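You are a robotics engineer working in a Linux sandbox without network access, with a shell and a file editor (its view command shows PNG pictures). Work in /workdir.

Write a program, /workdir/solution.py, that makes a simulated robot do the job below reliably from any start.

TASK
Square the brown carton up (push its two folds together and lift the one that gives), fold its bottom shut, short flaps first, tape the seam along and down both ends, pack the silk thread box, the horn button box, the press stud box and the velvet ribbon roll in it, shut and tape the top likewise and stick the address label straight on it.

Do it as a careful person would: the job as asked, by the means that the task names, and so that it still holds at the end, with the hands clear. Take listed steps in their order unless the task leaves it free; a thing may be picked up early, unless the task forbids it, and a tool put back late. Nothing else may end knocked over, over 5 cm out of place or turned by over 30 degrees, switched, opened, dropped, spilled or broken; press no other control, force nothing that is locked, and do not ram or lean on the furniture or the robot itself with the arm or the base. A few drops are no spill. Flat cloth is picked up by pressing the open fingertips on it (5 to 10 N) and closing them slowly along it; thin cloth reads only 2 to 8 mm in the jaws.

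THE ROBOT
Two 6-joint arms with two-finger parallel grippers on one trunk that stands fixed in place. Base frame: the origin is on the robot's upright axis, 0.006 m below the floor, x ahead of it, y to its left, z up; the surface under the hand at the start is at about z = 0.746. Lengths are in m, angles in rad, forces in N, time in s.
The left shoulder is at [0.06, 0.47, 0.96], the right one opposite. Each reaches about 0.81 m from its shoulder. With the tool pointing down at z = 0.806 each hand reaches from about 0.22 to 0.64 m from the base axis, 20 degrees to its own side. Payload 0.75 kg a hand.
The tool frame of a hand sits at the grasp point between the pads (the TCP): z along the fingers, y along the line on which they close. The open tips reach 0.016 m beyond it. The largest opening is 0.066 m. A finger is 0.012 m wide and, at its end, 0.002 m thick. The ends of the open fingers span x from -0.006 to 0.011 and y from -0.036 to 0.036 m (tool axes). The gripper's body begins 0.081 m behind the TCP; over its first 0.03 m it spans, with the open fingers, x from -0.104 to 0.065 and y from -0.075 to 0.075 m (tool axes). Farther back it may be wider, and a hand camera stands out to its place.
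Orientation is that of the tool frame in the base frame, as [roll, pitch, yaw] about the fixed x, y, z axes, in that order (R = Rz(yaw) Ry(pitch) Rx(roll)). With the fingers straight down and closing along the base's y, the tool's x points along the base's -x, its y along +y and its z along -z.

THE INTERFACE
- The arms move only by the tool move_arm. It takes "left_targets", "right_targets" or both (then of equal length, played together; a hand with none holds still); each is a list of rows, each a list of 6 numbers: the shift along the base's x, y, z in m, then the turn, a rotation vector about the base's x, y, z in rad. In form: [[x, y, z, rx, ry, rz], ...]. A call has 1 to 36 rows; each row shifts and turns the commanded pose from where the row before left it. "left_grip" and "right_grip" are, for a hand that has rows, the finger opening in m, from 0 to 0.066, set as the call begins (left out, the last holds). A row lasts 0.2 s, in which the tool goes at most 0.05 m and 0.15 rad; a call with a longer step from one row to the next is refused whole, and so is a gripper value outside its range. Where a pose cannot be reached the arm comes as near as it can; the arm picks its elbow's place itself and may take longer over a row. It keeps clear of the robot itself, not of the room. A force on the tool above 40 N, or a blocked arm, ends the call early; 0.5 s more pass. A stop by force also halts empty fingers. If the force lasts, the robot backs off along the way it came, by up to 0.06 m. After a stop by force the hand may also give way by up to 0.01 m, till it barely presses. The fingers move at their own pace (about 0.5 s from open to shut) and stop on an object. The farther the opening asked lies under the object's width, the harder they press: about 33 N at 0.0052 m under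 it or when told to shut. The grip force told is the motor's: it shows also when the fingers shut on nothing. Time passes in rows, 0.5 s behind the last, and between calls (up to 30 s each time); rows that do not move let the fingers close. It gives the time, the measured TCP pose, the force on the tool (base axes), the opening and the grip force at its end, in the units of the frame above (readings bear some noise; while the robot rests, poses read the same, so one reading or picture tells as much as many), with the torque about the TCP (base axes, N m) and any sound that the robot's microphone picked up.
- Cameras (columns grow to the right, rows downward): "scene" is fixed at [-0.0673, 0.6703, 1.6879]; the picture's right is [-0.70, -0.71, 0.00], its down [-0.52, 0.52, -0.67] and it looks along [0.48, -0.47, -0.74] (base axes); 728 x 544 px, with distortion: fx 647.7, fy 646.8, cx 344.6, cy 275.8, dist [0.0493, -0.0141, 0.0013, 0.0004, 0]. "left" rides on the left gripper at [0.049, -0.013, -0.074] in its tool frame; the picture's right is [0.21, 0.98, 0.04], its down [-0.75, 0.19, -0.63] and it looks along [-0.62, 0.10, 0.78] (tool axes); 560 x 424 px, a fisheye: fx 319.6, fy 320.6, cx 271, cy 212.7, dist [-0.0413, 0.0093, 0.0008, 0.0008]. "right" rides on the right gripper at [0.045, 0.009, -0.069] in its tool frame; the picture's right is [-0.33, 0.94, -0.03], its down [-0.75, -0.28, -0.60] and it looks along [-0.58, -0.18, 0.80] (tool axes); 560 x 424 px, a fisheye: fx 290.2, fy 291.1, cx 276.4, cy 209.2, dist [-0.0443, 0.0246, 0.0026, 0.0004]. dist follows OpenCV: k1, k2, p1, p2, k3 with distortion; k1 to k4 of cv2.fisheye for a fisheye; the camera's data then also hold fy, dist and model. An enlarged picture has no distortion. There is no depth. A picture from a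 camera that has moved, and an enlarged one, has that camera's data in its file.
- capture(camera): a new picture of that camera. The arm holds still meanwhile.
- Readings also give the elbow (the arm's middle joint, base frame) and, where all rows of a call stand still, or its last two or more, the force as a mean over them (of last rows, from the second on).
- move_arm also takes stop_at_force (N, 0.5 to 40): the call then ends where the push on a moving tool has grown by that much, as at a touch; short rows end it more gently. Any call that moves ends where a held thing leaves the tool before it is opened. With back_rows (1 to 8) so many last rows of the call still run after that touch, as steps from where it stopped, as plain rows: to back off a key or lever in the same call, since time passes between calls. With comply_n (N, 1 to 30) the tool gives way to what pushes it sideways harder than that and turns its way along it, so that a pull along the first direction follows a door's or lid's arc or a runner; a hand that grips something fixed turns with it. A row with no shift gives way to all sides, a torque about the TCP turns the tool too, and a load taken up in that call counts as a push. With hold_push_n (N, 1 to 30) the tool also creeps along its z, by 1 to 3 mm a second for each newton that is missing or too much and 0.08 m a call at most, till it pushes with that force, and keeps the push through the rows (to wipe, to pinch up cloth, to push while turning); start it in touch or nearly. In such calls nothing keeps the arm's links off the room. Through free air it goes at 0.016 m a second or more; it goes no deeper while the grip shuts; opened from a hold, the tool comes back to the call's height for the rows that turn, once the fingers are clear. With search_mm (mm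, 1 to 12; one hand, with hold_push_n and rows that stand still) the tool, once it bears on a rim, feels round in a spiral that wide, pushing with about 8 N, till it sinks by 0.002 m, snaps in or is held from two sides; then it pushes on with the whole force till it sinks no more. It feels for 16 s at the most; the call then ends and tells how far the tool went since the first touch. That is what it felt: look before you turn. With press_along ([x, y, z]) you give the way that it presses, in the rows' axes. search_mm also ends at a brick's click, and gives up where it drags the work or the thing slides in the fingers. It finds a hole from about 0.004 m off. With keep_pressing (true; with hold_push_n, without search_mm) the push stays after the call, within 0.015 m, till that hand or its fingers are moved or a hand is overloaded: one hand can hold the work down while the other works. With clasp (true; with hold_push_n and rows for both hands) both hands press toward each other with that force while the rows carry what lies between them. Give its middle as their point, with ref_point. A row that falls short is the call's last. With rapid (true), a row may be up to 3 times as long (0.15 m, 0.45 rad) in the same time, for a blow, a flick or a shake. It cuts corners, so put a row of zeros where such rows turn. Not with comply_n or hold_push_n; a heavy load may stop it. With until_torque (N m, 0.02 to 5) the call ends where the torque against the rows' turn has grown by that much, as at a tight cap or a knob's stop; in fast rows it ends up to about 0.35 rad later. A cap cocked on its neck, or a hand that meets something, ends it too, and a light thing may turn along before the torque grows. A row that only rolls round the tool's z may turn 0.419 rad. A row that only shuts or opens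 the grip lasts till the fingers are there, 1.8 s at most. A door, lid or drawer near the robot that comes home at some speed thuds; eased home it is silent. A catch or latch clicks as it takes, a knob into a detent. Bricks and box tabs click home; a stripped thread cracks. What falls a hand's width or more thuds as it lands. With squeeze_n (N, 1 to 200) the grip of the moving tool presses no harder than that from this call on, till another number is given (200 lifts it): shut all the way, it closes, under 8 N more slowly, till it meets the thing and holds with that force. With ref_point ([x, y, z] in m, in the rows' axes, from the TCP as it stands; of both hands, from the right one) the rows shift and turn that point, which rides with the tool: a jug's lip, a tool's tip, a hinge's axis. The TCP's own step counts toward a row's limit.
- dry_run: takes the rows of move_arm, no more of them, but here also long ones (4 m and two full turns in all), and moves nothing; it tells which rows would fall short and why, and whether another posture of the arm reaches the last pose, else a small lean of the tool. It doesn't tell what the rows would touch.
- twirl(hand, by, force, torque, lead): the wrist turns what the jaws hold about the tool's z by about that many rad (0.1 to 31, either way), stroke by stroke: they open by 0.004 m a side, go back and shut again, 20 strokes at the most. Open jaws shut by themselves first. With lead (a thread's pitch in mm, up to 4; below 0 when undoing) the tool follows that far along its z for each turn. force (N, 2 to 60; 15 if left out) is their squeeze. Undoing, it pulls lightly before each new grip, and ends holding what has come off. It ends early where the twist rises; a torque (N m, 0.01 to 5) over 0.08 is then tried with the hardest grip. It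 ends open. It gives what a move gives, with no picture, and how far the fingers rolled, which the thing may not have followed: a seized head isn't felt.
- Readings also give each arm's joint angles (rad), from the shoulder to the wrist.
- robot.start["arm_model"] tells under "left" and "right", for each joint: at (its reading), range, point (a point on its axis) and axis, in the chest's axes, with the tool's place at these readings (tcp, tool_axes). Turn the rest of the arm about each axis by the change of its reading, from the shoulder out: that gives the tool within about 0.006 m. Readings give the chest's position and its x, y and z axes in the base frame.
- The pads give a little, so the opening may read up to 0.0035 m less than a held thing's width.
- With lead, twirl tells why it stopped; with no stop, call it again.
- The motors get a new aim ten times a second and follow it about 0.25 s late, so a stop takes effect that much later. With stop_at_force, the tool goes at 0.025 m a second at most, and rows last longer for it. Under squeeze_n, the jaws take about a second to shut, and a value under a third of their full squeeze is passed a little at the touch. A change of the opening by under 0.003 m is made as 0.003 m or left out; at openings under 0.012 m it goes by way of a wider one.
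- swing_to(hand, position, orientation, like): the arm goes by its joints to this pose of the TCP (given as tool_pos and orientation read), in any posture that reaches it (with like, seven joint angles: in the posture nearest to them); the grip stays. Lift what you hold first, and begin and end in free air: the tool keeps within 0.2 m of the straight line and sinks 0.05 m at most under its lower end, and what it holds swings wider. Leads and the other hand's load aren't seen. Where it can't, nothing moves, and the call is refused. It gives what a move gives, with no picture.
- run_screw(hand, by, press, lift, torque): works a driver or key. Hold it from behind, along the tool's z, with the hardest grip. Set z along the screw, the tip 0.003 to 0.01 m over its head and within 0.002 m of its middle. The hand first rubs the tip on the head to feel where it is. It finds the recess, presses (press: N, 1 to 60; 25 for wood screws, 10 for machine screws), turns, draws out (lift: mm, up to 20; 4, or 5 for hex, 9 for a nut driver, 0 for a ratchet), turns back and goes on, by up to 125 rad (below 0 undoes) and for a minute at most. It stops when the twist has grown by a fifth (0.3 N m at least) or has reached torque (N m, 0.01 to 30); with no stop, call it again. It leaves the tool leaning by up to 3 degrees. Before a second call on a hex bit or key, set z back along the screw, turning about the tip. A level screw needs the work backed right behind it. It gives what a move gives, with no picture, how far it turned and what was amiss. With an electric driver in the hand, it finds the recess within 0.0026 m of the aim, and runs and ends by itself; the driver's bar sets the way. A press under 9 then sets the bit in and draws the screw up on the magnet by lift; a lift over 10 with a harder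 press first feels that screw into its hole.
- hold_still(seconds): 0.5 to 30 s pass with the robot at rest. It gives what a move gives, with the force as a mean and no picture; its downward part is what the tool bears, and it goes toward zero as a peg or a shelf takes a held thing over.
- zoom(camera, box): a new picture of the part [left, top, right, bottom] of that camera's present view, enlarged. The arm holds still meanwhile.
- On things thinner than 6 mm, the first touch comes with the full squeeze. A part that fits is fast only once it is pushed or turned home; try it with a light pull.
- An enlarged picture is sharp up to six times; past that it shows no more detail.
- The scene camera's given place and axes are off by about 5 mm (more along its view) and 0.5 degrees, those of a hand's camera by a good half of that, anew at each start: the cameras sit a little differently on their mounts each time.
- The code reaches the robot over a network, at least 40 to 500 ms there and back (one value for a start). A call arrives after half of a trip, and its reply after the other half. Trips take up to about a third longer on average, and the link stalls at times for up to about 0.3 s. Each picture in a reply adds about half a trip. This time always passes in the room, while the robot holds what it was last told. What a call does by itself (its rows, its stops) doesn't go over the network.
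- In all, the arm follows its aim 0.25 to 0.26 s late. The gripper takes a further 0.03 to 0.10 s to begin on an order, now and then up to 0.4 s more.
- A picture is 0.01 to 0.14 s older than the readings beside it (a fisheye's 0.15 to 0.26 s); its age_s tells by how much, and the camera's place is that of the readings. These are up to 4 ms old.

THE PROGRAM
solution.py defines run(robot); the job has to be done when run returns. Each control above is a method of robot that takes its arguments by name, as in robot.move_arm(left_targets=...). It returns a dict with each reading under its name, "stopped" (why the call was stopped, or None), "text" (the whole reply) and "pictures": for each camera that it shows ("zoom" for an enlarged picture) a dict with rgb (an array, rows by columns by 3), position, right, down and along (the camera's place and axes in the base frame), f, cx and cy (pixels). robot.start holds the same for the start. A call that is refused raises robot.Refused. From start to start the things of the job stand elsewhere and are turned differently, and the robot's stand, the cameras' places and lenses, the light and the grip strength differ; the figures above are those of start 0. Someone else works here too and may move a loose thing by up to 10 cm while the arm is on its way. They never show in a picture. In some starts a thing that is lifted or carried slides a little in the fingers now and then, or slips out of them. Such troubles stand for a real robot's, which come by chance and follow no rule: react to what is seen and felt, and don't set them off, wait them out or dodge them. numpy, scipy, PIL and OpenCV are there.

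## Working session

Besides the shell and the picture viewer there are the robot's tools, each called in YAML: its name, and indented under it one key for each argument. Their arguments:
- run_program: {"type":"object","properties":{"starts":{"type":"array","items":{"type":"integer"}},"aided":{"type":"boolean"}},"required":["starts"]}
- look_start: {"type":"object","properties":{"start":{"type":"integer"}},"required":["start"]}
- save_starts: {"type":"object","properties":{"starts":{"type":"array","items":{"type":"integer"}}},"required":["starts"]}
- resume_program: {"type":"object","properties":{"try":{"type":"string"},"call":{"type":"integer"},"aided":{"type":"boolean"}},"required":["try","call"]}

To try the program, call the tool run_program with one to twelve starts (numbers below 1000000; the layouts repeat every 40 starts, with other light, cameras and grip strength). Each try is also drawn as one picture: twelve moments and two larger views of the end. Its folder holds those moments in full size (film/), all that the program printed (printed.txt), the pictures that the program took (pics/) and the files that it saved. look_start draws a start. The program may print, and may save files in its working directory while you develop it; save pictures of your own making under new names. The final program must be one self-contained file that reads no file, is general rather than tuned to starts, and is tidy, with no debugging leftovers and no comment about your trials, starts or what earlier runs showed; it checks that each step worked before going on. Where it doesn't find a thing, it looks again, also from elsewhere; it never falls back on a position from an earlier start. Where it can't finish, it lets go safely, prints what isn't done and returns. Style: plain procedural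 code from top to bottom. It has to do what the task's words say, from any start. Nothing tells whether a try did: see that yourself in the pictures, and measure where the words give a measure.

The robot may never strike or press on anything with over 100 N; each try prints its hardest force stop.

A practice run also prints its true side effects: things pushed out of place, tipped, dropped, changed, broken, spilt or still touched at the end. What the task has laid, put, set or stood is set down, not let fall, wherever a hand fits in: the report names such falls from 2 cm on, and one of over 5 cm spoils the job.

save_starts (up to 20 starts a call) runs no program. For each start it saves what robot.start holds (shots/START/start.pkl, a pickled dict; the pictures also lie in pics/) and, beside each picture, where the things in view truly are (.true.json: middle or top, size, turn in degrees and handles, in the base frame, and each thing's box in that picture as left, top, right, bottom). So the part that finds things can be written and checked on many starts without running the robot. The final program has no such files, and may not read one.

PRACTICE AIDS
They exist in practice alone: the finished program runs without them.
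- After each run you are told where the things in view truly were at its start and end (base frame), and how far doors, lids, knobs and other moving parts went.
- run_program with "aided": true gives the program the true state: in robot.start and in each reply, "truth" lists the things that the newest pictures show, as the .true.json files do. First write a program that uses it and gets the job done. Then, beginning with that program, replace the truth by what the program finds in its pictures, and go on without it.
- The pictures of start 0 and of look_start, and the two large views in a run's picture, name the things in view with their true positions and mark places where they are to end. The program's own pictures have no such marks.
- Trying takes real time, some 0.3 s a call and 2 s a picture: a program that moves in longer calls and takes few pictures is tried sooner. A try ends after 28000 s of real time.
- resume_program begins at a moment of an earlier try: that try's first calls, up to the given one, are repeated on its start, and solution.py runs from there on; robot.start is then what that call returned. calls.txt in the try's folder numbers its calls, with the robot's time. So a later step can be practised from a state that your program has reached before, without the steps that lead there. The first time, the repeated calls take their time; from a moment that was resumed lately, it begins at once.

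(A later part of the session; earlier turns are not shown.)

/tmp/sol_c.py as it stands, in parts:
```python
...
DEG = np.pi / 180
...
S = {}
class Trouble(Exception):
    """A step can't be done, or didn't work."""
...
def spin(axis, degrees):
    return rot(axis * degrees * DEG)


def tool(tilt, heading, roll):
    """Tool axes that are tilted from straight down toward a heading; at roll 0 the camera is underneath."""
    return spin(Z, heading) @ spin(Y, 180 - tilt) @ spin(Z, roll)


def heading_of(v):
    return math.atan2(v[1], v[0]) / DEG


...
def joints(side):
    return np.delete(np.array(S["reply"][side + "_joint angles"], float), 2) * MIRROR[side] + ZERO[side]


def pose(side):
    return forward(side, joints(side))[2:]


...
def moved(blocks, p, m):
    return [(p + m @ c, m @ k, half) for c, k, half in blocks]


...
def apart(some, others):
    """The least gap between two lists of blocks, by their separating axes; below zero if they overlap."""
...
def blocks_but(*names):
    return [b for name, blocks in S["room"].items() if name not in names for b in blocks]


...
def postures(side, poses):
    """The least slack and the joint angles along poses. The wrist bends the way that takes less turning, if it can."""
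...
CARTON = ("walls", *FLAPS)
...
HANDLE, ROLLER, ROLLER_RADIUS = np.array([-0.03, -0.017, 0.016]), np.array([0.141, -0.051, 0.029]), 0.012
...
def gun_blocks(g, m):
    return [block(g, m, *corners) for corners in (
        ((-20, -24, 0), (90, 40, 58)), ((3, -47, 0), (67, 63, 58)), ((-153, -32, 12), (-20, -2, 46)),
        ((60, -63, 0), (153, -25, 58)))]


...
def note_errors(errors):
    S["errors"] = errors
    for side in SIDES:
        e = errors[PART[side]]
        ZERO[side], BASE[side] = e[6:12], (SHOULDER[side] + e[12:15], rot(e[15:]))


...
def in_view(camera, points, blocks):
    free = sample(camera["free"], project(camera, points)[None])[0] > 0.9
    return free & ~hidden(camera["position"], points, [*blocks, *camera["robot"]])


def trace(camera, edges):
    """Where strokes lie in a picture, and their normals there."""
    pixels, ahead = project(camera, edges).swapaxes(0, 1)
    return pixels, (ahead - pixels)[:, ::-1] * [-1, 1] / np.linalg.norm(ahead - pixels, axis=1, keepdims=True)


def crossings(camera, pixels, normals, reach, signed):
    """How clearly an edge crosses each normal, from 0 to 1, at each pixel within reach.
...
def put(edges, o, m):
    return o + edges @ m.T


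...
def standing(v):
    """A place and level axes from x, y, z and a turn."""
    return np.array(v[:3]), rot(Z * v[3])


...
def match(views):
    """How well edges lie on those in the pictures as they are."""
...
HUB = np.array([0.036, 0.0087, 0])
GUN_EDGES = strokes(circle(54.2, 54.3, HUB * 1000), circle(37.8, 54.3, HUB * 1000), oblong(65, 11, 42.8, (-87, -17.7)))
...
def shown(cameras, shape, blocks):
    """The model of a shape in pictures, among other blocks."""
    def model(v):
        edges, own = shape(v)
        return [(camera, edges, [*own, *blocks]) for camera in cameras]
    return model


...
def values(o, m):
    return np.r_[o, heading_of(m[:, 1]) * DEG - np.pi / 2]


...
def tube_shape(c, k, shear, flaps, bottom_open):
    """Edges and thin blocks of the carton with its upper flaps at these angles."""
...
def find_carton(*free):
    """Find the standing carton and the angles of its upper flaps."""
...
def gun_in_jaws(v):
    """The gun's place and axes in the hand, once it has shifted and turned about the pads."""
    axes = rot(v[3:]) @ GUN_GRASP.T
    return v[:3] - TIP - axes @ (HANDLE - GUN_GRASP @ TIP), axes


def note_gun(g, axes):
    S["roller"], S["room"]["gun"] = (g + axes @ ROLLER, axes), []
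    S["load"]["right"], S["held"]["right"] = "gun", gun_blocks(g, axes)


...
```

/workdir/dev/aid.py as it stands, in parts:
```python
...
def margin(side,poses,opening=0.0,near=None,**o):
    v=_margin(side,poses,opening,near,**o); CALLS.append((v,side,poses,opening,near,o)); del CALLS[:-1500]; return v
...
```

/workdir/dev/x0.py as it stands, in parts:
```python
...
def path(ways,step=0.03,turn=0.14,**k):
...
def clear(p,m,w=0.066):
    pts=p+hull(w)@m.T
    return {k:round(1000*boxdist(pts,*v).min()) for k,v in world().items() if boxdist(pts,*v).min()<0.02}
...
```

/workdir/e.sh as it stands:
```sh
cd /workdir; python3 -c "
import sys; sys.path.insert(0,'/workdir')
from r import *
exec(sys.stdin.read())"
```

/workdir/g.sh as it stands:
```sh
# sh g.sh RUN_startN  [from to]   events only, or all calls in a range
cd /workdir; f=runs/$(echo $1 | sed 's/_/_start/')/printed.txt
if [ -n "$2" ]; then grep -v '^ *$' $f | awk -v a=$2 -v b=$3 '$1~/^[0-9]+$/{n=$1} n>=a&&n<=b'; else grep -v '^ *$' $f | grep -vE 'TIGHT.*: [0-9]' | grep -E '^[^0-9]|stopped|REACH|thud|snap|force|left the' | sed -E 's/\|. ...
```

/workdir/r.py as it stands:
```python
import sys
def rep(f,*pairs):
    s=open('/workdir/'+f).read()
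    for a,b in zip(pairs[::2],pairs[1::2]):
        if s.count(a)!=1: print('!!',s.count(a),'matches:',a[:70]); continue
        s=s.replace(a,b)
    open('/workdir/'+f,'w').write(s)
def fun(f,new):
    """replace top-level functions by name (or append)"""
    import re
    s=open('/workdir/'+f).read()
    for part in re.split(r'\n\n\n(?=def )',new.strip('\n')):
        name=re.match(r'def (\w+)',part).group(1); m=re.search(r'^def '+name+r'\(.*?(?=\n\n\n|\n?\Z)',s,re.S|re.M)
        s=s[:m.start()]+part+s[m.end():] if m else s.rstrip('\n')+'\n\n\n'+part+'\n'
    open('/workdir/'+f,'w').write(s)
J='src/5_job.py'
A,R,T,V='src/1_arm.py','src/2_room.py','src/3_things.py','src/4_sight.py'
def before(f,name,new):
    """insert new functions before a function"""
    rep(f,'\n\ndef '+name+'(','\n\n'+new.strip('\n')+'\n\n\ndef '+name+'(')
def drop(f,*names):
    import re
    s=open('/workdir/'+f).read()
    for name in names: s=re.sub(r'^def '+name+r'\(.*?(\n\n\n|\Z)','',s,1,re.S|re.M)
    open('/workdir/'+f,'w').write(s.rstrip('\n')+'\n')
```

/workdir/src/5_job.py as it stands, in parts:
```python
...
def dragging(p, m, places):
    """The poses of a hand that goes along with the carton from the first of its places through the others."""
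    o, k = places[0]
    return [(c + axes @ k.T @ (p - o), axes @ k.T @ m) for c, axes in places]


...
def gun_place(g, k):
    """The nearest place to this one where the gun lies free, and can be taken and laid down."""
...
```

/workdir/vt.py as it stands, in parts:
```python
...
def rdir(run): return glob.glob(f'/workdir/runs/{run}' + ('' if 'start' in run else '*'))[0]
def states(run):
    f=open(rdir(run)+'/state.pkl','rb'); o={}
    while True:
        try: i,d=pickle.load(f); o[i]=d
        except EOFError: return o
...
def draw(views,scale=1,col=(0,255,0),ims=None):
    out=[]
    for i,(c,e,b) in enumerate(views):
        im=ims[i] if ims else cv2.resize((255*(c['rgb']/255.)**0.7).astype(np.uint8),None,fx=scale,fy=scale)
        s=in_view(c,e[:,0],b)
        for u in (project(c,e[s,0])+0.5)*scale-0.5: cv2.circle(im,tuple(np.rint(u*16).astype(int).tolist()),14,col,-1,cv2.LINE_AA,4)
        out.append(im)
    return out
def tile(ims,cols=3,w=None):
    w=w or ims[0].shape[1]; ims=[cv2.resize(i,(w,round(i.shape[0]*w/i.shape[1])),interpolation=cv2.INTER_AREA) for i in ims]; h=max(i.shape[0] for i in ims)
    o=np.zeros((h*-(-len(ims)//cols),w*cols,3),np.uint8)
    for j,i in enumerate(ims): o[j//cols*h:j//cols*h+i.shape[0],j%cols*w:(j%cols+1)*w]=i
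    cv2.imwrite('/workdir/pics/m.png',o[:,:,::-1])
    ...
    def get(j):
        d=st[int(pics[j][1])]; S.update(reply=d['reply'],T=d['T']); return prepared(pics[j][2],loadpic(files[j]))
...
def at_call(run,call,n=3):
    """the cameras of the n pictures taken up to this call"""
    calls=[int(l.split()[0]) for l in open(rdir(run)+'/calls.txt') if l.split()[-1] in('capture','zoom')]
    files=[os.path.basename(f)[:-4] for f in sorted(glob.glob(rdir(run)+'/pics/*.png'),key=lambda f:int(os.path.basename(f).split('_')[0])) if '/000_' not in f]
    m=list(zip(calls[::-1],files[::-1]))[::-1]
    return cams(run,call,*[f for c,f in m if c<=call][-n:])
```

```bash
cd /workdir && C=150 sh g.sh 097_12 300 335 | cut -c1-130; echo; sh g.sh 097_13 270 296 | cut -c1-130; C=400 sh g.sh 097_13 738 765; ls runs/097_start12/v3[0-3]* ; cat dev/aid.py
```

```text
301 R[339 -578 826] e[0 -1 1] F[2 -2 4] g49.7 
302 R[340 -579 777] e[1 -2 2] F[1 -2 4] g49.7 
303 R[339 -580 776] e[0 -2 1] F[0 -2 4] g22.3 
305 R[404 -602 956] e[-1 1 -4] F[8 -2 -3] g22.0 
306 R[538 -311 1071] e[-3 -3 -7] F[-9 -2 -6] g22.0 
Trouble: the tape gun can't be seen in the hand
311 R[538 -311 1070] e[-3 -2 -8] F[-8 -2 -6] g22.0 
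313 R[339 -580 884] e[-2 -2 -1] F[1 0 -1] g21.6 | W89 c[347,-229,888] y-46 FT=3 
314 R[338 -578 800] e[-2 0 0] F[1 -2 0] g21.6 
315 R[349 -582 791] e[8 -3 16] 3d F[-9 3 37] g22.0 
316 R[340 -579 775] e[0 0 0] F[1 -3 3] g50.0 
317 R[338 -579 885] e[-2 0 0] F[0 1 -5] g50.0 
319 L[339 -90 977] e[-1 2 -2] F[5 -8 -2] g65.9 | c[347,-227,888] y-46 BB=52 FB=53 FT=3 LB=87 RB=87 
320 L[340 -90 977] e[0 3 -2] F[4 -8 -2] g65.9 
322 R[235 -315 1100] e[-1 -1 1] F[1 1 -4] g65.9 | c[347,-227,888] y-46 BB=52 FB=53 LB=87 RB=87 
323 L[238 114 1218] e[-3 1 2] F[2 -2 -2] g65.9 
 carton q0.59/930 [0,-2] 2 at [11,4] 7 sh 0 fl 53 90 52 90 
328 L[207 -132 1236] e[-1 1 -3] F[2 0 3] g36.0 
329 L[248 -139 1210] e[1 -1 -4] F[2 1 1] g36.0 
330 L[317 -59 977] e[-1 1 -2] F[0 -1 2] g36.0 
331 L[369 -91 966] e[1 0 1] F[-3 7 2] g36.0 
332 L[369 -92 966] e[0 -2 0] F[-4 7 2] g2.5 | c[347,-228,888] y-46 BB=54 FB=53 LB=87 RB=88 
333 L[377 -82 979] e[0 0 2] F[3 -9 -1] g2.5 | c[347,-226,888] y-46 BB=35 FB=52 LB=87 RB=87 
334 R[330 -180 1037] e[0 -2 0] F[-6 -4 -3] | c[346,-226,888] y-46 BB=35 FB=51 LB=87 RB=87 
335 R[348 -161 942] e[3 3 14] 2d F[2 -3 19] | W89 c[348,-224,888] y-46 BB=35 

270 R[285 -731 772] e[-1 -2 0] F[0 -3 3] g49.6 
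271 R[285 -732 771] e[-1 -2 -1] F[1 -2 3] g21.8 
273 R[303 -748 954] e[0 1 -3] F[-3 5 -6] g21.8 
274 R[498 -393 1066] e[-2 -1 -9] F[8 -1 -3] g21.8 
 roller q0.43/126 [0,-1,0] [2,-2,1] slip [0,1,0] 
278 R[482 -373 1059] e[0 -1 -7] F[9 -1 -2] g21.8 
279 R[482 -371 1065] e[0 1 -1] F[6 -1 -4] g21.8 
280 R[470 -360 1068] e[2 -4 -1] F[10 -2 -3] g21.8 | c[306,-303,886] y-48 FB=53 FT=9 
281 R[468 -358 1068] e[3 -5 -1] 2d F[10 -4 -2] g21.8 | c[305,-303,887] y-48 FB=53 FT=9 
282 R[465 -355 1068] e[3 -5 -1] 2d F[11 -4 -2] g21.8 
283 R[463 -353 1068] e[3 -6 -2] 2d F[11 -4 -2] g21.8 heard: rip | c[303,-301,888] y-48 FB=53 FT=9 
284 R[455 -345 1091] e[1 -5 -5] 2d F[4 -3 -9] g22.0 heard: rip | c[299,-297,892] y-48 FB=53 FT=9 
285 R[458 -344 1130] e[3 -2 -6] F[9 -2 0] g21.8 | c[304,-302,887] y-48 FB=53 FT=9 
286 R[458 -341 1119] e[2 1 14] 3d F[6 -2 17] g21.8 | c[308,-301,886] y-48 FB=47 FT=9 LB=91 
287 R[414 -295 1119] e[1 -1 15] 2d F[7 -2 11] g21.8 | c[307,-302,886] y-48 FB=35 FT=9 LB=91 
288 L[296 -158 976] e[1 2 0] F[4 -10 -2] g66.0 | c[307,-302,886] y-48 FB=35 FT=9 
289 L[374 -184 964] e[1 0 0] F[-8 10 1] 
290 L[375 -184 942] e[2 0 8] F[1 0 7] 
291 L[375 -183 941] e[6 -7 55] 5d F[5 -7 26] 
292 R[315 -187 1117] e[3 -4 11] 3d F[-1 -7 7] g21.8 heard: snap | c[307,-302,886] y-48 FB=38 FT=9 
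293 R[260 -125 1107] e[3 -2 7] 3d F[1 -7 3] g22.0 
294 R[187 -46 1052] e[0 -1 -6] F[2 -9 -5] g21.8 | c[307,-302,886] y-48 FB=42 FT=9 
295 R[190 -49 1017] e[0 -1 -6] F[0 1 -1] g21.8 
296 R[191 -50 1021] e[0 -2 -2] F[1 -6 -6] g21.8 
739 L[432 -153 981] e[0 -2 1] F[-4 5 2] g23.8 
740 L[467 -143 953] e[1 0 -6] F[2 0 2] g23.8 
741 L[477 -108 903] e[-1 -2 3] F[-2 5 2] g23.8 
742 L[482 -109 849] e[-1 -1 1] F[-6 8 3] g23.8 
743 L[508 -126 832] e[-1 0 0] F[-7 9 4] g23.8 
744 L[511 -128 842] e[2 -3 10] F[-5 8 10] 
745 L[509 -125 943] e[0 0 1] F[0 0 -4] 
STAGE label at 745
746 L[454 -199 1028] e[1 0 -2] F[2 -2 -4] 
Trouble: a hand fell short
748 L[408 -220 1037] e[0 0 0] F[2 -6 -8] REACH left hand out of reach, approached as far as the arm can: row 2 (row 2: the arm can't take that pose from this posture; short by 0.018 m and 0.07 rad) 
750 R[187 -374 1094] e[1 -1 -2] F[3 4 5] g65.8 
 TIGHT draw back: 14 (0s)
752 L[402 -218 1150] e[-6 2 13] F[-8 15 -5] 
753 L[402 -219 1143] e[0 -1 -7] F[0 -3 3] 
754 L[407 -219 1173] e[-1 1 2] F[0 -12 -4] 
Trouble: a hand fell short
756 L[372 -235 1160] e[0 0 0] F[-1 -17 -1] REACH left hand out of reach, approached as far as the arm can: row 2 (row 2: joint 4 at its end (1 is at the shoulder); short by 0.015 m and 0.07 rad) 
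758 R[187 -374 1094] e[1 -1 -2] F[3 3 3] g65.8 
 TIGHT draw back: 12 (0s)
760 L[335 -161 1169] e[-4 1 12] 2d F[12 -9 2] 
761 L[336 -162 1164] e[0 -1 -5] F[0 1 0] 
763 L[308 -204 971] e[-1 0 0] F[-4 14 -2] 
764 L[307 -204 880] e[-2 0 3] F[0 -1 5] | c[400,-203,811] y-52 
765 R[350 -257 902] e[1 -2 1] F[-6 -4 -1] 
runs/097_start12/v300_gun.jpg
runs/097_start12/v309_roller.jpg
runs/097_start12/v327_carton.jpg

import sys
def tblock(n):
    t=S['T'][n]; return [(np.array(t['centre']),rot(Z*t['yaw']*D),np.array(t['size'])/2)]
def I(v): return str(np.round(v).astype(int).tolist()).replace(' ','')
def skew(): return S['board'][0]-tboard()[0]
def dry_survey():
    o,B=S['board']=tboard(); S['gun']=gunframe(); S['label']=o+B@[.08,.3,.075],B
    S['room']={'board':[block(o,B,(-200,-600,-100),(600,600,0))],'feeder':[block(o,B,(42,240,0),(165,360,76))],'label':[block(o,B,(22,262,72),(137,338,77))],
      'leaflet':[block(o+B@[0.2,0,-0.012],B@rot(Y*30*D),(0,-280,0),(100,340,300))],'gun':gun_blocks(*gunframe())}
    for n in GOODS: S['room'][n]=tblock(n)
    S['flat']=flat() if 'brown carton left wall' in S['T'] else (o+B@[0.005,0.18,0],B); dry_find_flat()
_slide=slide
def slide(spot,places):
    print('   SLIDE',I((places[-1][0]-places[0][0])@S['board'][1]*1000),round(heading_of(places[0][1].T@places[-1][1][:,0]))); _slide(spot,places); S['slid']=places[-1]; S.pop('slid') if 'carton' in S else 0
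    if DRY and 'carton' not in S: S['flat']=places[-1]
_drag=drag_gun
def drag_gun(g): print('   DRAG gun',I((g[0]-S['gun'][0])*1000),round(heading_of(S['gun'][1].T@g[1][:,0]))); _drag(g)
def dry_find_gun(): note_lying_gun(*(S['gun'] if 'home' in S else gunframe()))
_pushing=pushing
def pushing(side,p,m,f): return (p,m) if DRY and (side in S['pinned'] or sys._getframe(1).f_code.co_name=='level') else _pushing(side,p,m,f)
_aside=move_aside
def move_aside(n,*f): print('   ASIDE',n[:5]); _aside(n,*f)
def dry_find_flat(): S['room']['walls']=[block(*S['flat'],(-126,-362,0),(126,0,12))]
RNG=None
def dry_find_carton(*free):
    if RNG and len(free)==2:
        c,k=S['carton']; note_carton(c+RNG.normal(0,0.006,3)*[1,1,0],spin(Z,RNG.normal(0,1.5))@k,S['flaps'],S['shear'])
def dry_find_lying(): return *S['room']['walls'][0][:2],0
def off_survey(r): return 'board',I((S['board'][0]-tboard()[0])*1000),'zero',I(ZERO['left']*1000),I(ZERO['right']*1000)
def off_find_flat(r): g=S.pop('slid',0); return I((S['flat'][0]-skew()-flat()[0])*1000),*(['miss',I((S['flat'][0]-g[0])@g[1]*1000),round(heading_of(g[1].T@S['flat'][1][:,0]))] if g else [])
def off_find_gun(r): t=S['T']['red tape gun']; return I((S['gun'][0]-skew()-t['centre']+Z*.029)*1000),round(heading_of(S['gun'][1][:,0])-t['yaw'])
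def off_find_label(r): return I((S['label'][0]-skew()-S['T']['address label']['centre'])*1000),
def off_find_good(r,n,side):
    a,b=S['room'][n][0],tblock(n)[0]; return n[:5],I((a[0]-skew()-b[0])*1000),round((heading_of(a[1][:,0])-S['T'][n]['yaw']+90)%180-90)*('roll' not in n),I((a[2]-b[2])*2000),'t',S['T'][n]['tilt']
def off_find_lying(r): return I((r[0]-skew()-tcarton()[0])*1000),round(r[2])
def off_find_carton(r,*a):
    c,k=S['carton']; up=c[2]-S['board'][0][2]>0.08; names=('back','left','front','right') if up else ('front','left','back','right'); F=S['fresh']; e=[]; f=[]
    for i,n in enumerate(names):
        w='brown carton'+('' if n=='front' else f' {n} wall'); fl=f"brown carton {n} {'bottom' if up else 'top'} flap"
        if w in F: e.append((wall_frame(c,k,i,S['shear'])[0]-skew()-F[w]['centre'])[:2]*1000)
        f.append(f"{S['flaps'][i]:.0f}"+('?' if fl not in F else f"({F[fl]['now']:.0f})" if abs(F[fl]['now']-S['flaps'][i])>3 else ''))
    return I(np.mean(e,0)),round(np.abs(e).max()),'at',I((c-S['place'][0])[:2]*1000),round(heading_of(S['place'][1].T@k[:,0])),'sh',round(S['shear']),'fl',*f
def off_find_roller(r):
    t=S['T']['red tape gun']; p,m=pose('right'); G0=m@S['roller'][1]
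    h=np.array(t['handles'][0]) if 'handles' in t else None
    def res(v):
        G=rot(v)@G0; r=[np.arccos(G[2,2])-t['tilt']*D,np.cross(G[:,0],[np.cos(t['yaw']*D),np.sin(t['yaw']*D),0])[2],*(v*0.02)]
        return r+(list((h-t['centre']-G@[-0.094,-0.017,0])/0.095) if h is not None else list(np.cross(G[:,1],G0[:,1])*0.2))
    s=least_squares(res,np.zeros(3)); G=rot(s.x)@G0; R=t['centre']+G@[0.141,-0.051,0]+skew()
    return I(np.degrees(rotvec(G0.T@G))),I(S['carton'][1].T@(p+m@S['roller'][0]-R)*1000),'slip',I(np.degrees(rotvec(S['roller'][1]@GUN_GRASP)))
def off_seen_tape(r,*a): return ' '.join('-' if v!=v else f'{v*100:.0f}' for v in r),
def dry_seen_tape(*a): return np.ones(3)
_look=look
def look(*a,**k): return [] if DRY else _look(*a,**k)
_fit=fit; _best_fit=best_fit; LAST={}
def fit(model,*a):
    r=_fit(model,*a); LAST.update(m=model,r=r); return r
def best_fit(model,*a):
    r=_best_fit(model,*a); LAST.update(m=model,r=r); return r
def overlay(name):
    ims=[]
    for c,e,b in LAST['m'](LAST['r'][0]):
        sc=480/c['rgb'].shape[1]; im=cv2.resize((255*(c['rgb']/255.)**0.7).astype(np.uint8),(480,round(c['rgb'].shape[0]*sc)),interpolation=cv2.INTER_AREA)
        for u in (project(c,e[in_view(c,e[:,0],b),0])+0.5)*sc-0.5: cv2.circle(im,tuple(np.rint(u*16).astype(int).tolist()),10,(0,255,0),-1,cv2.LINE_AA,4)
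        ims.append(cv2.resize(im,(480,362)))
    cv2.imwrite(f"v{S['robot'].n:03d}_{name}.jpg",np.hstack(ims)[:,:,::-1])
def hook(name):
    f=globals()[name]
    def g(*a):
        if DRY: return globals().get('dry_'+name,lambda *a:None)(*a)
        S['fresh']={}; t=time.process_time(); LAST.clear()
        try: r=f(*a)
        finally:
            if LAST: overlay(name[5:])
        try: o=globals()['off_'+name](r,*a)
        except Exception as e: o=(str(r)[:30] if name!='find_board' else '',)
        say(name[5:],*((f"q{LAST['r'][2].mean():.2f}/{len(LAST['r'][2])}",) if LAST else ()),*o,*([f'{time.process_time()-t:.0f}s'] if time.process_time()-t>8 else [])); return r
    globals()[name]=g
for _n in [n for n in globals() if n=='survey' or n.startswith(('find_','seen_')) and n!='find_goods']: hook(_n)
STAGES='survey things square stand brace seal1 turn open silk horn press velvet seal2 tidy peel label end'.split()
class Done(Exception): pass
def staged(first='survey',last='end'):
    def stage(n):
        if STAGES.index(n)<STAGES.index(first): return False
        S.update(staged=S['robot'].n,stagename=n); S['robot'].dump(); print('STAGE',n,'at',S['robot'].n)
        if STAGES.index(n)>STAGES.index(last): raise Done
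        return True
    try:
        for n,(_,*step) in zip(STAGES,STEPS):
            if stage(n):
                if DRY: step[0](*step[1:])
                elif not attempt(*step): print('GAVE UP',n); return
        stage('end')
    except Done: pass
_choose=choose
def choose(what,options,score,enough=0.015,least=0.002):
    t=time.time(); b=_choose(what,options,score,enough,least); s=score(b)
    if s<enough or time.time()-t>3: print(f'   TIGHT {what}: {s*1000:.0f} ({time.time()-t:.0f}s)')
    return b
_margin=margin; CALLS=[]
def margin(side,poses,opening=0.0,near=None,**o):
    v=_margin(side,poses,opening,near,**o); CALLS.append((v,side,poses,opening,near,o)); del CALLS[:-1500]; return v
def explain(side,poses,opening,near,o):
    global LOW,HIGH
    out=[]; bad=0
    for j,at in enumerate(poses):
        lo,hi=LOW,HIGH; LOW,HIGH=lo-9,hi+9; q=posture(side,*at); LOW,HIGH=lo,hi; qq=postures(side,poses)[1]; q=qq[j] if qq else q
        if q is None: d=np.linalg.norm(at[0]-at[1]@(Z*HAND+TIP)-SHOULDER[side]); out.append(f'far{d*1000:.0f}'); bad=max(bad,d-0.59); continue
        s=np.minimum(q-LOW,HIGH-q); c={f'q{s.argmin()}={q[s.argmin()]:.2f}':slack(side,q)}; sk=set(S['room'])
        c['robot']=clearance(side,q,opening,skip=sk,beside=o.get('beside',()))
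        if near: c['near']=clearance(side,q,opening,skip=sk,near=near[j])
        for n in S['room']:
            if n not in o.get('skip',()): c[n]=clearance(side,q,opening,skip=sk-{n},touch=o.get('touch',()))
        n=min(c,key=c.get); out.append(f'{n}:{c[n]*1000:.0f}' if c[n]<0.012 else f'({q[3]:.1f},{q[4]:.1f},{q[5]:.1f})' if j in(0,len(poses)-1) else '.'); bad=max(bad,0.012-c[n])
    return bad,side[0]+' z'+str(poses[0][1][:,2].round(2))+' '+' '.join(out)
def why(n=3):
    for side in SIDES:
        for b,t in sorted(explain(*c[1:]) for c in CALLS if c[1]==side and c[0]<0.012)[:n]: print('   WHY',t)
_choose2=choose
def choose(what,options,score,enough=0.015,least=0.002):
    if not isinstance(options,type(x for x in ())) or 'flaps' not in what and 'turn the' not in what: CALLS.clear()
    try: b=_choose2(what,options,score,enough,least)
    except Trouble:
        if os.environ.get('W'): why()
        raise
    finally: CALLS.clear()
    if os.environ.get('W') and score(b)<enough: why(1)
    return b
_move=move
def slowly(n):
    """split the next moves into single poses, for n calls"""
    global move
    left=[n]
    def f(l=None,r=None,**k):
        l=k.pop('left',l); r=k.pop('right',r)
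        if k.get('step')==0.045: return _move(l,r,**k)
        for i in range(len(l or r)):
            _move(l and [l[i]],r and [r[i]],**k); left[0]-=1
            if left[0]==0: peek(S['carton'][0]+Z*0.08,0.13); raise Done
        return True
    move=f
```

View /workdir/runs/097_start12/v309_roller.jpg

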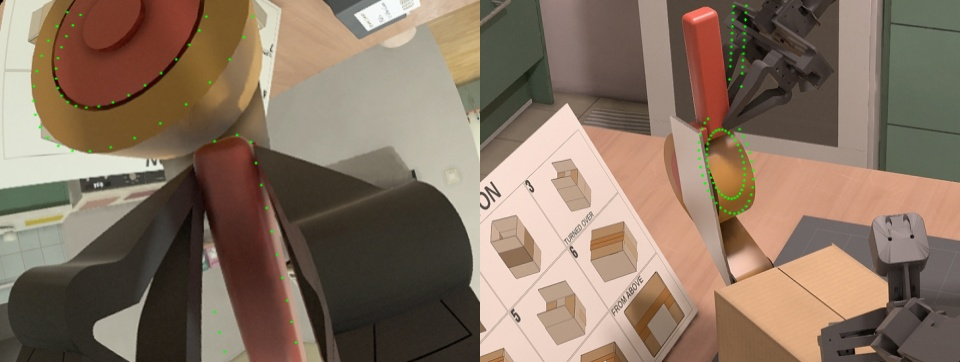

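```bash
cd /workdir && cat > /tmp/a.py <<'EOF'
exec(open('/workdir/vt.py').read())
st=states('097_start13')
for i in range(745,765): 
    S.update(st[i]); note_errors(S['errors']); print(i,joints('left'),S['left']['q'], S['reply']['text'][:0])
print(open('runs/097_start13/calls.txt').read().split('\n')[744:765])
EOF
python3 /tmp/a.py | sed 's/, /,/g; s/ \+/ /g'; grep -h 'roller q' runs/09*/printed.txt | cut -c1-70; sh g.sh 097_3 296 312 | grep -c .; grep 'tape gun' runs/097_start3/printed.txt | head -3
```

```text
745 [-1.04 0.91 0.84 -2.22 -0.54 0.35] [-1.04 0.92 0.84 -2.21 -0.53 0.34] 
746 [-1.09 0.88 0.84 -1.6 -0.18 -0.25] [-1.09 0.88 0.84 -1.58 -0.18 -0.26] 
747 [-1.09 0.88 0.84 -1.6 -0.18 -0.25] [-1.09 0.88 0.84 -1.58 -0.18 -0.26] 
748 [-1.11 0.84 0.87 -2.02 -0.04 0.19] [-1.11 0.84 0.87 -2.02 -0.04 0.19] 
749 [-1.11 0.84 0.87 -2.07 -0.04 0.24] [-1.11 0.84 0.87 -2.02 -0.04 0.19] 
750 [-1.11 0.84 0.87 -2.07 -0.04 0.24] [-1.11 0.84 0.87 -2.02 -0.04 0.19] 
751 [-1.11 0.84 0.87 -2.07 -0.04 0.24] [-1.11 0.84 0.87 -2.02 -0.04 0.19] 
752 [-1.11 0.85 0.49 -3.09 -0.39 1.27] [-1.11 0.86 0.5 -3.05 -0.37 1.23] 
753 [-1.11 0.85 0.5 -3.09 -0.39 1.27] [-1.11 0.85 0.5 -3.09 -0.39 1.27] 
754 [-1.13 0.83 0.58 -2.46 -0.17 0.64] [-1.13 0.84 0.57 -2.46 -0.17 0.65] 
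755 [-1.13 0.83 0.58 -2.46 -0.17 0.64] [-1.13 0.84 0.57 -2.46 -0.17 0.65] 
756 [-1.15 0.8 0.67 -2.93 -0.06 1.14] [-1.15 0.8 0.67 -2.93 -0.06 1.14] 
757 [-1.15 0.8 0.67 -2.96 -0.06 1.15] [-1.15 0.8 0.67 -2.93 -0.06 1.14] 
758 [-1.15 0.8 0.67 -2.96 -0.06 1.15] [-1.15 0.8 0.67 -2.93 -0.06 1.14] 
759 [-1.15 0.8 0.67 -2.96 -0.06 1.15] [-1.15 0.8 0.67 -2.93 -0.06 1.14] 
760 [-1.15 0.42 1.31 -3.08 0.2 1.32] [-1.15 0.42 1.31 -3.08 0.2 1.32] 
761 [-1.15 0.43 1.31 -3.08 0.2 1.31] [-1.15 0.43 1.31 -3.08 0.2 1.31] 
762 [-1.2 0.77 0.87 -0.24 0.62 -1.54] [-1.15 0.43 1.31 -3.08 0.2 1.31] 
763 [-1.2 0.79 0.84 -0.08 0.65 -1.69] [-1.2 0.79 0.84 -0.08 0.64 -1.7 ] 
764 [-1.2 0.87 1.01 -0.13 0.4 -1.65] [-1.2 0.87 1. -0.12 0.4 -1.65] 
['745 1713.0 s move_arm','746 1715.5 s move_arm','747 1717.3 s move_arm','748 1719.0 s hold_still','749 1720.3 s move_arm','750 1722.0 s hold_still','751 1724.7 s move_arm','752 1725.6 s swing_to','753 1728.0 s move_arm','754 1729.4 s move_arm','755 1731.1 s hold_still','756 1732.4 s move_arm','757 1734.1 s hold_still','758 1736.2 s move_arm','759 1737.1 s swing_to','760 1745.1 s move_arm','761 1746.2 s move_arm','762 1750.3 s move_arm','763 1754.1 s move_arm','764 1756.2 s move_arm','765 1757.6 s move_arm']
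   roller q0.78/102 [2,1,0] [-4,-1,-1] slip [0,4,0] 
   roller q0.72/104 [0,1,0] [-2,-1,0] slip [0,5,0] 
   roller q0.67/93 [-1,0,0] [4,0,1] slip [-1,2,0] 
   roller q0.63/93 [1,0,0] [0,-1,1] slip [-1,1,0] 
   roller q0.70/105 [3,0,0] [-1,-1,0] slip [0,2,0] 
   roller q0.67/58 [-1,2,0] [-2,-2,-2] slip [0,-10,0] 
   roller q0.42/133 [3,0,0] [-4,-2,0] slip [0,2,0] 
   roller q0.47/116 [-1,0,-1] [1,-4,0] slip [1,-7,-1] 
   roller q0.48/125 [-2,-1,0] [2,-3,1] slip [0,-2,-1] 
   roller q0.45/130 [2,0,0] [-2,-1,1] slip [0,1,0] 
   roller q0.45/135 [-2,0,0] [2,-2,0] slip [0,2,-1] 
   roller q0.47/136 [0,0,0] [0,-1,1] slip [-1,0,0] 
   roller q0.46/128 [1,0,0] [-1,-2,0] slip [0,1,0] 
   roller q0.43/126 [0,-1,0] [2,-2,1] slip [0,1,0] 
   roller q0.46/132 [4,0,0] [-4,-2,0] slip [0,2,-1] 
   roller q0.43/132 [4,0,-1] [-4,-3,0] slip [0,1,-1] 
   roller q0.42/135 [-3,-1,0] [5,-1,0] slip [-1,1,0] 
13
Trouble: there is no room to drag the tape gun
Trouble: there is no room to drag the tape gun
Trouble: there is no room to drag the tape gun
```

```bash
cd /workdir && grep -i -m2 'swing\|refus' runs/096_start13/printed.txt | cut -c1-400; cat > /tmp/a.py <<'EOF'
exec(open('/workdir/vt.py').read())
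cams_=at_call('097_start0',291,3)
c,k=S['carton']; print(S['flaps'])
model = shown(cams_, lambda v: tube_shape(*standing(v), v[4], v[5:], True), blocks_but("leaflet", "board", *CARTON))
v=np.r_[values(c,k),S['shear'],S['flaps']]
for a in range(40,80,2):
    w=v.copy(); w[5]=a; print(a,[round(match([m]),1) for m in model(w)])
w=v.copy(); w[5]=52
ims=draw(model(v),2); ims=draw(model(w),2,(255,0,0),ims)
cv2.imwrite('pics/m.png',np.hstack([cv2.resize(ims[0][60:460,330:730],(640,640)),cv2.resize(ims[1][100:550,380:830],(640,640))])[:,:,::-1])
EOF
python3 /tmp/a.py | sed 's/np.float[0-9]*//g'
```

```text
[(64.43862623297059), (85.07355217904282), (49.24311653400941), (89.31246974671012)]
40 [(89.0), (101.0), (11.7)]
42 [(90.3), (103.4), (11.7)]
44 [(94.4), (104.9), (11.7)]
46 [(98.9), (105.4), (11.7)]
48 [(99.2), (107.1), (11.7)]
50 [(102.0), (130.2), (11.7)]
52 [(103.6), (115.8), (11.7)]
54 [(107.3), (98.6), (11.7)]
56 [(113.5), (101.8), (11.7)]
58 [(110.8), (114.5), (11.7)]
60 [(109.6), (98.9), (11.7)]
62 [(106.1), (122.3), (11.7)]
64 [(104.1), (126.0), (11.7)]
66 [(105.3), (112.0), (11.7)]
68 [(104.6), (99.0), (11.7)]
70 [(105.5), (104.1), (11.7)]
72 [(102.7), (105.5), (11.7)]
74 [(103.3), (105.5), (11.7)]
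76 [(103.9), (104.8), (11.7)]
78 [(103.0), (102.1), (11.7)]
```

View /workdir/pics/m.png

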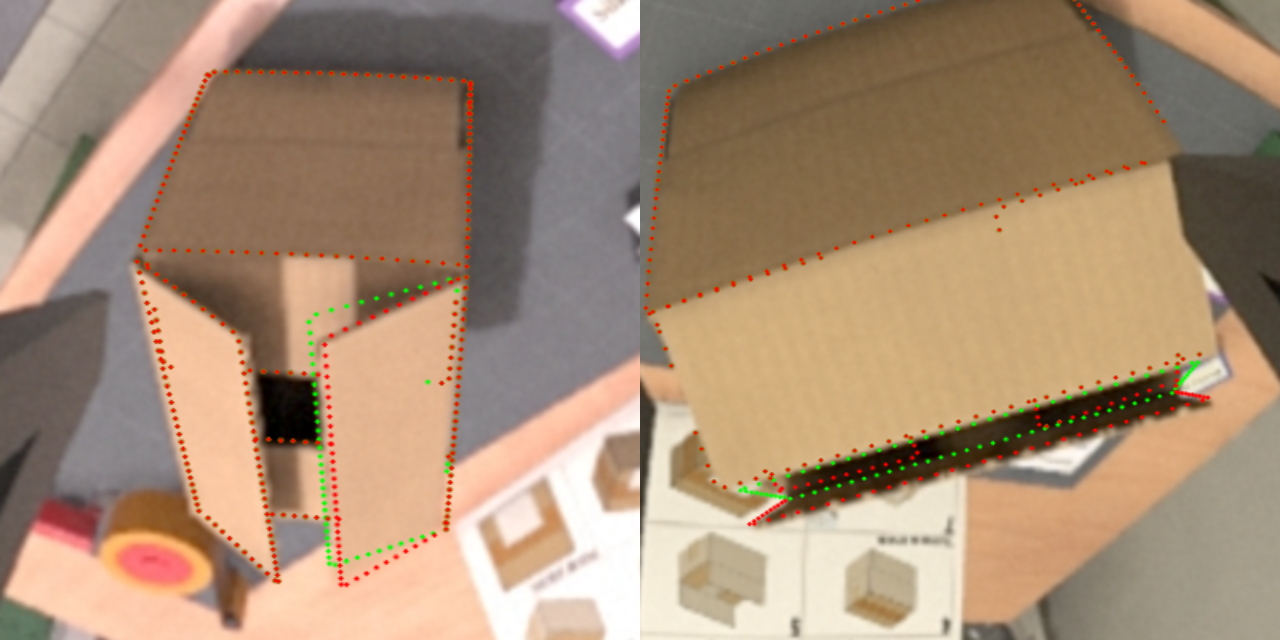

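```bash
cd /workdir && cp -r src bak/src_097 && sh e.sh <<'EOF'
fun(V,'''
def match(views):
    """How well edges lie on those in the pictures as they are. Of strokes that cover each other only one counts."""
    total = 0.0
    for camera, edges, blocks in views:
        seen = in_view(camera, edges[:, 0], blocks)
        if seen.any():
            pixels, normals = trace(camera, edges[seen])
            i, j = KDTree(pixels).query_pairs(7, output_type="ndarray").T
            covered = j[(j - i > 3) & (np.abs(((pixels[i] - pixels[j]) * normals[i]).sum(1)) < 3) & (np.abs((normals[i] * normals[j]).sum(1)) > 0.95)]
            total += np.delete(crossings(camera, pixels, normals, 3, False)[:, 1:-1].max(1) - 0.25, covered).sum()
    return total
''')
rep(A,"from scipy.spatial.transform","from scipy.spatial import KDTree\nfrom scipy.spatial.transform")
rep(V,"range(-78, 112, 3)","range(-78, 112, 2)")
EOF
cat > dev/cartonset.py <<'EOF'
exec(open('/workdir/vt.py').read())
import re
for run in sys.argv[1:]:
    st=states(run); _states=states; states=lambda r:st; out=[]
    for f in sorted(glob.glob(rdir(run)+'/v*_carton.jpg')):
        n=int(os.path.basename(f)[1:4]); cs=at_call(run,n,3); T=S['T']; old=np.array(S['flaps']); oc=S['carton'][0]
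        for k_ in ('carton','flaps','shear'): S[k_]=st[n-1][k_]
        def looks(*a,**k): yield cs; raise Trouble
        t=time.time()
        try: find_carton()
        except Trouble: out.append(f'{n}:none'); continue
        up=S['carton'][0][2]-S['board'][0][2]>0.08; names=('back','left','front','right') if up else ('front','left','back','right')
        tr=np.array([T.get(f"brown carton {x} {'bottom' if up else 'top'} flap",{}).get('now',np.nan) for x in names]); new=np.array(S['flaps'])
        e=lambda a:np.nanmax(np.abs(a-tr)[::2 if min(tr[::2])>80 else 1])
        if max(e(old),e(new))>7: out.append(f"{n}: true {tr.round()} old {(old-tr).round()} new {(new-tr).round()}")
    print(run,f'{time.time()-t:.0f}s',*out,sep='\n  '); states=_states
EOF
(python3 dev/cartonset.py 097_start0 097_start12 > /tmp/o1 2>&1 &  python3 dev/cartonset.py 097_start3 097_start13 > /tmp/o2 2>&1; wait); cat /tmp/o1 /tmp/o2 | sed 's/\. */ /g; s/ \+/ /g'
cat > /tmp/a.py <<'EOF'
exec(open('/workdir/vt.py').read())
st=states('097_start3'); S.update(st[326]); note_errors(S['errors'])
print(S['gun'][0],heading_of(S['gun'][1][:,0]),S['home'][0],heading_of(S['home'][1][:,0]))
goal=gun_place(*S['home']); g,k=S['gun']
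short = heading_of(goal[1][:, 0] @ k)
places = [(g + (goal[0] - g) * min(1, 1.5 * part), k @ spin(Z, short * part ** 1.5)) for part in np.linspace(0, 1, 13)]
for n in S['room']: print(n,[round(1000*apart(gun_blocks(*p),S['room'][n])) for p in places[::2]])
for tilt,roll in product((0,-12,12,-24,24,36),(180,0)):
    way = dragging(g + k @ (HANDLE + [-0.025, 0, 0.004]), k @ tool(tilt, 0, roll), places)
    way=[(way[0][0] + Z * 0.09, way[0][1]), *way, (way[-1][0] + Z * 0.09, way[-1][1])]
    print(tilt,roll,round(postures('right',way)[0],3),round(margin("right", way, 0.05, touch=("board",), skip=("gun",)),3))
EOF
python3 /tmp/a.py
```

```text
097_start0
 5s
 234: true [ 1 28 -0 -0 ] old [7 0 0 1 ] new [0 0 0 1 ]
 280: true [90 90 53 90 ] old [-13 1 -4 -0 ] new [-25 16 -2 -0 ]
 291: true [52 87 53 87 ] old [12 -2 -4 2 ] new [-0 15 -3 2 ]
 308: true [52 87 53 87 ] old [12 -3 -3 2 ] new [ 0 13 -3 1 ]
 318: true [52 87 53 87 ] old [12 -4 -3 2 ] new [-0 11 -3 1 ]
097_start12
 6s
 244: true [90 90 53 90 ] old [-9 -5 -3 -1 ] new [-3 -5 -2 -1 ]
 255: true [52 87 53 87 ] old [ 0 2 -2 2 ] new [ 0 10 -2 2 ]
 413: true [90 90 90 90 ] old [-13 -0 -18 0 ] new [ -5 0 -18 3 ]
 429: true [90 90 90 90 ] old [-0 0 -0 0 ] new [ -4 0 -18 1 ]
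 737: true [90 90 90 90 ] old [-15 2 -21 1 ] new [-15 10 -4 -40 ]
 774: true [90 90 90 90 ] old [-0 0 -0 0 ] new [ 0 4 -21 -40 ]
097_start3
 5s
 310: true [90 90 90 90 ] old [-0 0 -0 0 ] new [-13 9 -19 6 ]
 320: true [90 90 90 90 ] old [-0 0 -0 0 ] new [-14 14 -7 -4 ]
 336: true [90 90 90 90 ] old [-0 0 -0 0 ] new [ -5 12 -19 -80 ]
 346: true [90 90 90 90 ] old [-0 0 -0 0 ] new [ -6 -1 -20 -3 ]
 357: true [90 90 90 90 ] old [-0 0 -0 0 ] new [-13 14 -4 -2 ]
 367: true [90 90 90 90 ] old [-0 0 -0 0 ] new [ -5 7 -18 -3 ]
097_start13
 4s
 407: true [90 90 90 90 ] old [-13 -1 -15 -1 ] new [-13 6 -15 -50 ]
 423: true [90 90 90 90 ] old [-0 0 -0 0 ] new [-13 -0 -15 -50 ]
 704: true [90 90 90 90 ] old [-15 1 -17 1 ] new [-15 8 -17 1 ]
 725: true [90 90 90 90 ] old [-0 0 -0 0 ] new [-14 12 -17 2 ]
 733: true [90 90 90 90 ] old [-0 0 -0 0 ] new [-16 1 -16 2 ]
[ 0.63 -0.57  0.76] 58.48803437671566 [ 0.54 -0.55  0.76] 12.493158337070737
board [0, 0, 0, 0, 0, 0, 0]
leaflet [-23, -9, 4, 16, 34, 41, 43]
gun [-58, -58, -58, -53, -58, -58, -50]
feeder [461, 463, 471, 472, 470, 476, 485]
label [483, 485, 493, 494, 492, 498, 507]
horn button box [473, 476, 496, 522, 548, 580, 592]
press stud box [596, 586, 578, 571, 568, 578, 595]
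velvet ribbon roll [458, 460, 468, 473, 472, 477, 492]
walls [242, 228, 218, 209, 204, 208, 208]
silk thread box [680, 683, 691, 697, 695, 714, 734]
far flap [247, 234, 223, 215, 210, 228, 238]
left flap [382, 368, 358, 349, 344, 347, 348]
near flap [244, 231, 220, 212, 207, 211, 212]
right flap [244, 230, 220, 211, 206, 210, 210]
0 180 0.023 0.023
0 0 0.022 0.022
-12 180 0.014 0.014
-12 0 0.013 0.013
12 180 0.027 0.027
12 0 0.027 0.027
-24 180 -1.0 -1.0
-24 0 -1.0 -1.0
24 180 0.028 0.028
24 0 0.028 0.028
36 180 0.025 0.025
36 0 0.025 0.025
```

```bash
cd /workdir && sh g.sh 097_12 723 732 | cut -c1-100; sh e.sh <<'EOF'
rep(V,'''            total += np.delete(crossings(camera, pixels, normals, 3, False)[:, 1:-1].max(1) - 0.25, covered).sum()
''','''            gains = crossings(camera, pixels, normals, 3, False)[:, 1:-1].max(1) - 0.25
            total += gains.sum() - gains[np.unique(covered)].clip(0).sum()
''','''                v[i] = max([v[i], *range(-78, 112, 2)], key=lambda angle: match(model(np.r_[v[:i], angle, v[i + 1:]])) - 0.05 * abs(angle - mean[i]))
''','''                most = 62 if i % 2 else 94
                v[i] = max([min(v[i], most), *range(-78, most, 2), 90],
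                           key=lambda angle: match(model(np.r_[v[:i], angle, v[i + 1:]])) - 0.05 * abs(angle - mean[i]))
''','''"""Find the standing carton and the angles of its upper flaps."""''','''"""Find the standing carton and the angles of its upper flaps. A long flap either lies shut or has sprung well back."""''')
fun(V,'''
def find_roller():
    """See how the tape gun sits in the jaws. Gives its shift and turn there."""
    def shape(v):
        roll = [(HUB + Z * 0.027, spin(Z, turn), np.array([0.039, 0.039, 0.025])) for turn in (0, 30, 60)]
        return put(put(GUN_EDGES, *gun_in_jaws(v)), *pose("right")), moved(moved(roll, *gun_in_jaws(v)), *pose("right"))

    held, S["held"]["right"] = S["held"]["right"], []
    model = shown(look("right", at=pose("right")[0] - Z * 0.07), shape, [])
    S["held"]["right"] = held
    for shifts, swivels in (([0], range(-18, 19, 6)), (np.arange(-0.024, 0.025, 0.012), range(-40, 41, 10))):
        v, _, found = best_fit(model, [np.r_[x, 0, z, Y * swivel * DEG] for x, z, swivel in product(shifts, shifts, swivels)],
                               np.diag([0.004, 0.001, 0.004, 0.02, 0.06, 0.02]) ** 2)
        if found.mean() > 0.45:
            note_gun(*gun_in_jaws(v))
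            return v
    raise Trouble("the tape gun can't be seen in the hand")
''')
EOF
(python3 dev/cartonset.py 097_start0 097_start12 > /tmp/o1 2>&1 &  python3 dev/cartonset.py 097_start3 097_start13 > /tmp/o2 2>&1; wait); cat /tmp/o1 /tmp/o2 | sed 's/\. */ /g; s/ \+/ /g'
cat > dev/rollset.py <<'EOF'
exec(open('/workdir/vt.py').read())
_bf=best_fit; L=[]; ims=[]
def best_fit(m,*a): r=_bf(m,*a); L.append((m,r)); return r
for f in sorted(glob.glob('runs/09[4-9]*/v*_roller.jpg')):
    run=f.split('/')[1]; n=int(os.path.basename(f)[1:4]); cs=at_call(run,n,2); L.clear()
    def look(*a,**k): return cs
    try: v=find_roller()
    except Trouble: v=L[-1][1][0]; print('FAIL',end=' ')
    print(run,n,(v[:3]*1000).round(),(v[3:]/DEG).round(),[f'{r[2].mean():.2f}/{len(r[2])}' for m,r in L])
    if len(L)>1 or n==276: ims+=draw(L[-1][0](v))
tile(ims[:4],4,400)
EOF
python3 dev/rollset.py
```

```text
723 R[493 -279 1095] e[-4 2 -9] F[-7 -1 -8] g22.0 heard: snap 
724 L[420 -75 908] e[0 0 0] F[11 -11 -2] 
725 R[338 -578 881] e[-3 1 -4] F[1 0 -2] g22.0 
726 R[338 -579 799] e[-3 0 -1] F[0 -2 2] g22.0 
727 R[340 -578 799] e[0 1 -1] F[-4 3 -1] g22.0 
728 R[342 -578 775] e[1 1 0] F[0 -2 6] g22.0 
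729 R[342 -578 775] e[1 1 0] F[0 0 -1] g49.7 
730 R[339 -577 884] e[-1 1 -1] F[-1 1 -6] g49.7 
732 R[235 -314 1098] e[-1 0 -2] F[1 0 -5] g65.9 
097_start0
 6s
 234: true [ 1 28 -0 -0 ] old [7 0 0 1 ] new [0 0 0 1 ]
 280: true [90 90 53 90 ] old [-13 1 -4 -0 ] new [ -34 -1 -5 -164 ]
 291: true [52 87 53 87 ] old [12 -2 -4 2 ] new [-0 -1 -4 2 ]
 308: true [52 87 53 87 ] old [12 -3 -3 2 ] new [ 0 -3 -3 1 ]
 318: true [52 87 53 87 ] old [12 -4 -3 2 ] new [-0 -0 -3 1 ]
097_start12
 6s
 244: true [90 90 53 90 ] old [-9 -5 -3 -1 ] new [-74 -5 -2 -3 ]
 413: true [90 90 90 90 ] old [-13 -0 -18 0 ] new [ -1 0 -28 0 ]
 429: true [90 90 90 90 ] old [-0 0 -0 0 ] new [ -1 0 -28 0 ]
 737: true [90 90 90 90 ] old [-15 2 -21 1 ] new [ -50 -135 -3 -40 ]
 774: true [90 90 90 90 ] old [-0 0 -0 0 ] new [ -0 2 -33 -40 ]
 806: true [90 90 90 90 ] old [ 2 3 2 -8 ] new [ -1 -117 -32 -8 ]
097_start3
 6s
 310: true [90 90 90 90 ] old [-0 0 -0 0 ] new [ -40 -125 -1 -79 ]
 320: true [90 90 90 90 ] old [-0 0 -0 0 ] new [ 2 -0 -89 -35 ]
 346: true [90 90 90 90 ] old [-0 0 -0 0 ] new [ 2 -26 -89 -33 ]
 357: true [90 90 90 90 ] old [-0 0 -0 0 ] new [ -41 -125 -2 -68 ]
 367: true [90 90 90 90 ] old [-0 0 -0 0 ] new [ -2 -1 -89 -34 ]
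097_start13
 4s
 262: true [90 90 84 90 ] old [-0 -0 6 0 ] new [ -2 -2 -91 0 ]
 407: true [90 90 90 90 ] old [-13 -1 -15 -1 ] new [ -2 0 -28 -1 ]
 423: true [90 90 90 90 ] old [-0 0 -0 0 ] new [ -2 0 -29 -1 ]
 704: true [90 90 90 90 ] old [-15 1 -17 1 ] new [-48 1 -2 1 ]
 725: true [90 90 90 90 ] old [-0 0 -0 0 ] new [ -48 -119 -1 2 ]
 733: true [90 90 90 90 ] old [-0 0 -0 0 ] new [ -3 1 -31 1 ]
 780: true [90 90 90 90 ] old [-1 1 -6 -9 ] new [-64 0 -1 -10 ]
094_start13 280 [ 0. -0.  1.] [-0.  2. -0.] ['0.68/70']
096_start0 342 [ 4. -0. -2.] [ 1. -7. -1.] ['0.71/59']
096_start12 277 [ 1. -1. -4.] [-0. -2. -1.] ['0.79/65']
096_start13 285 [ 0. -0. -0.] [-0.  1. -0.] ['0.74/67']
096_start13 635 [ 0. -0.  0.] [-0.  2. -1.] ['0.70/72']
097_start12 309 [-9. -0. 16.] [-1.  2. -1.] ['0.40/83', '0.71/87']
097_start12 372 [-0. -0.  2.] [-1.  0.  0.] ['0.72/72']
097_start12 695 [ 1. -0. -1.] [ 0.  1. -1.] ['0.67/69']
097_start13 277 [-1.  0.  0.] [ 0.  1. -1.] ['0.75/69']
097_start13 363 [-1.  0.  1.] [ 0.  1. -0.] ['0.75/69']
097_start13 663 [ 0.  0. -1.] [-0.  1. -1.] ['0.71/70']
097_start3 267 [ 0. -0. -0.] [-1.  1.  0.] ['0.70/67']
```

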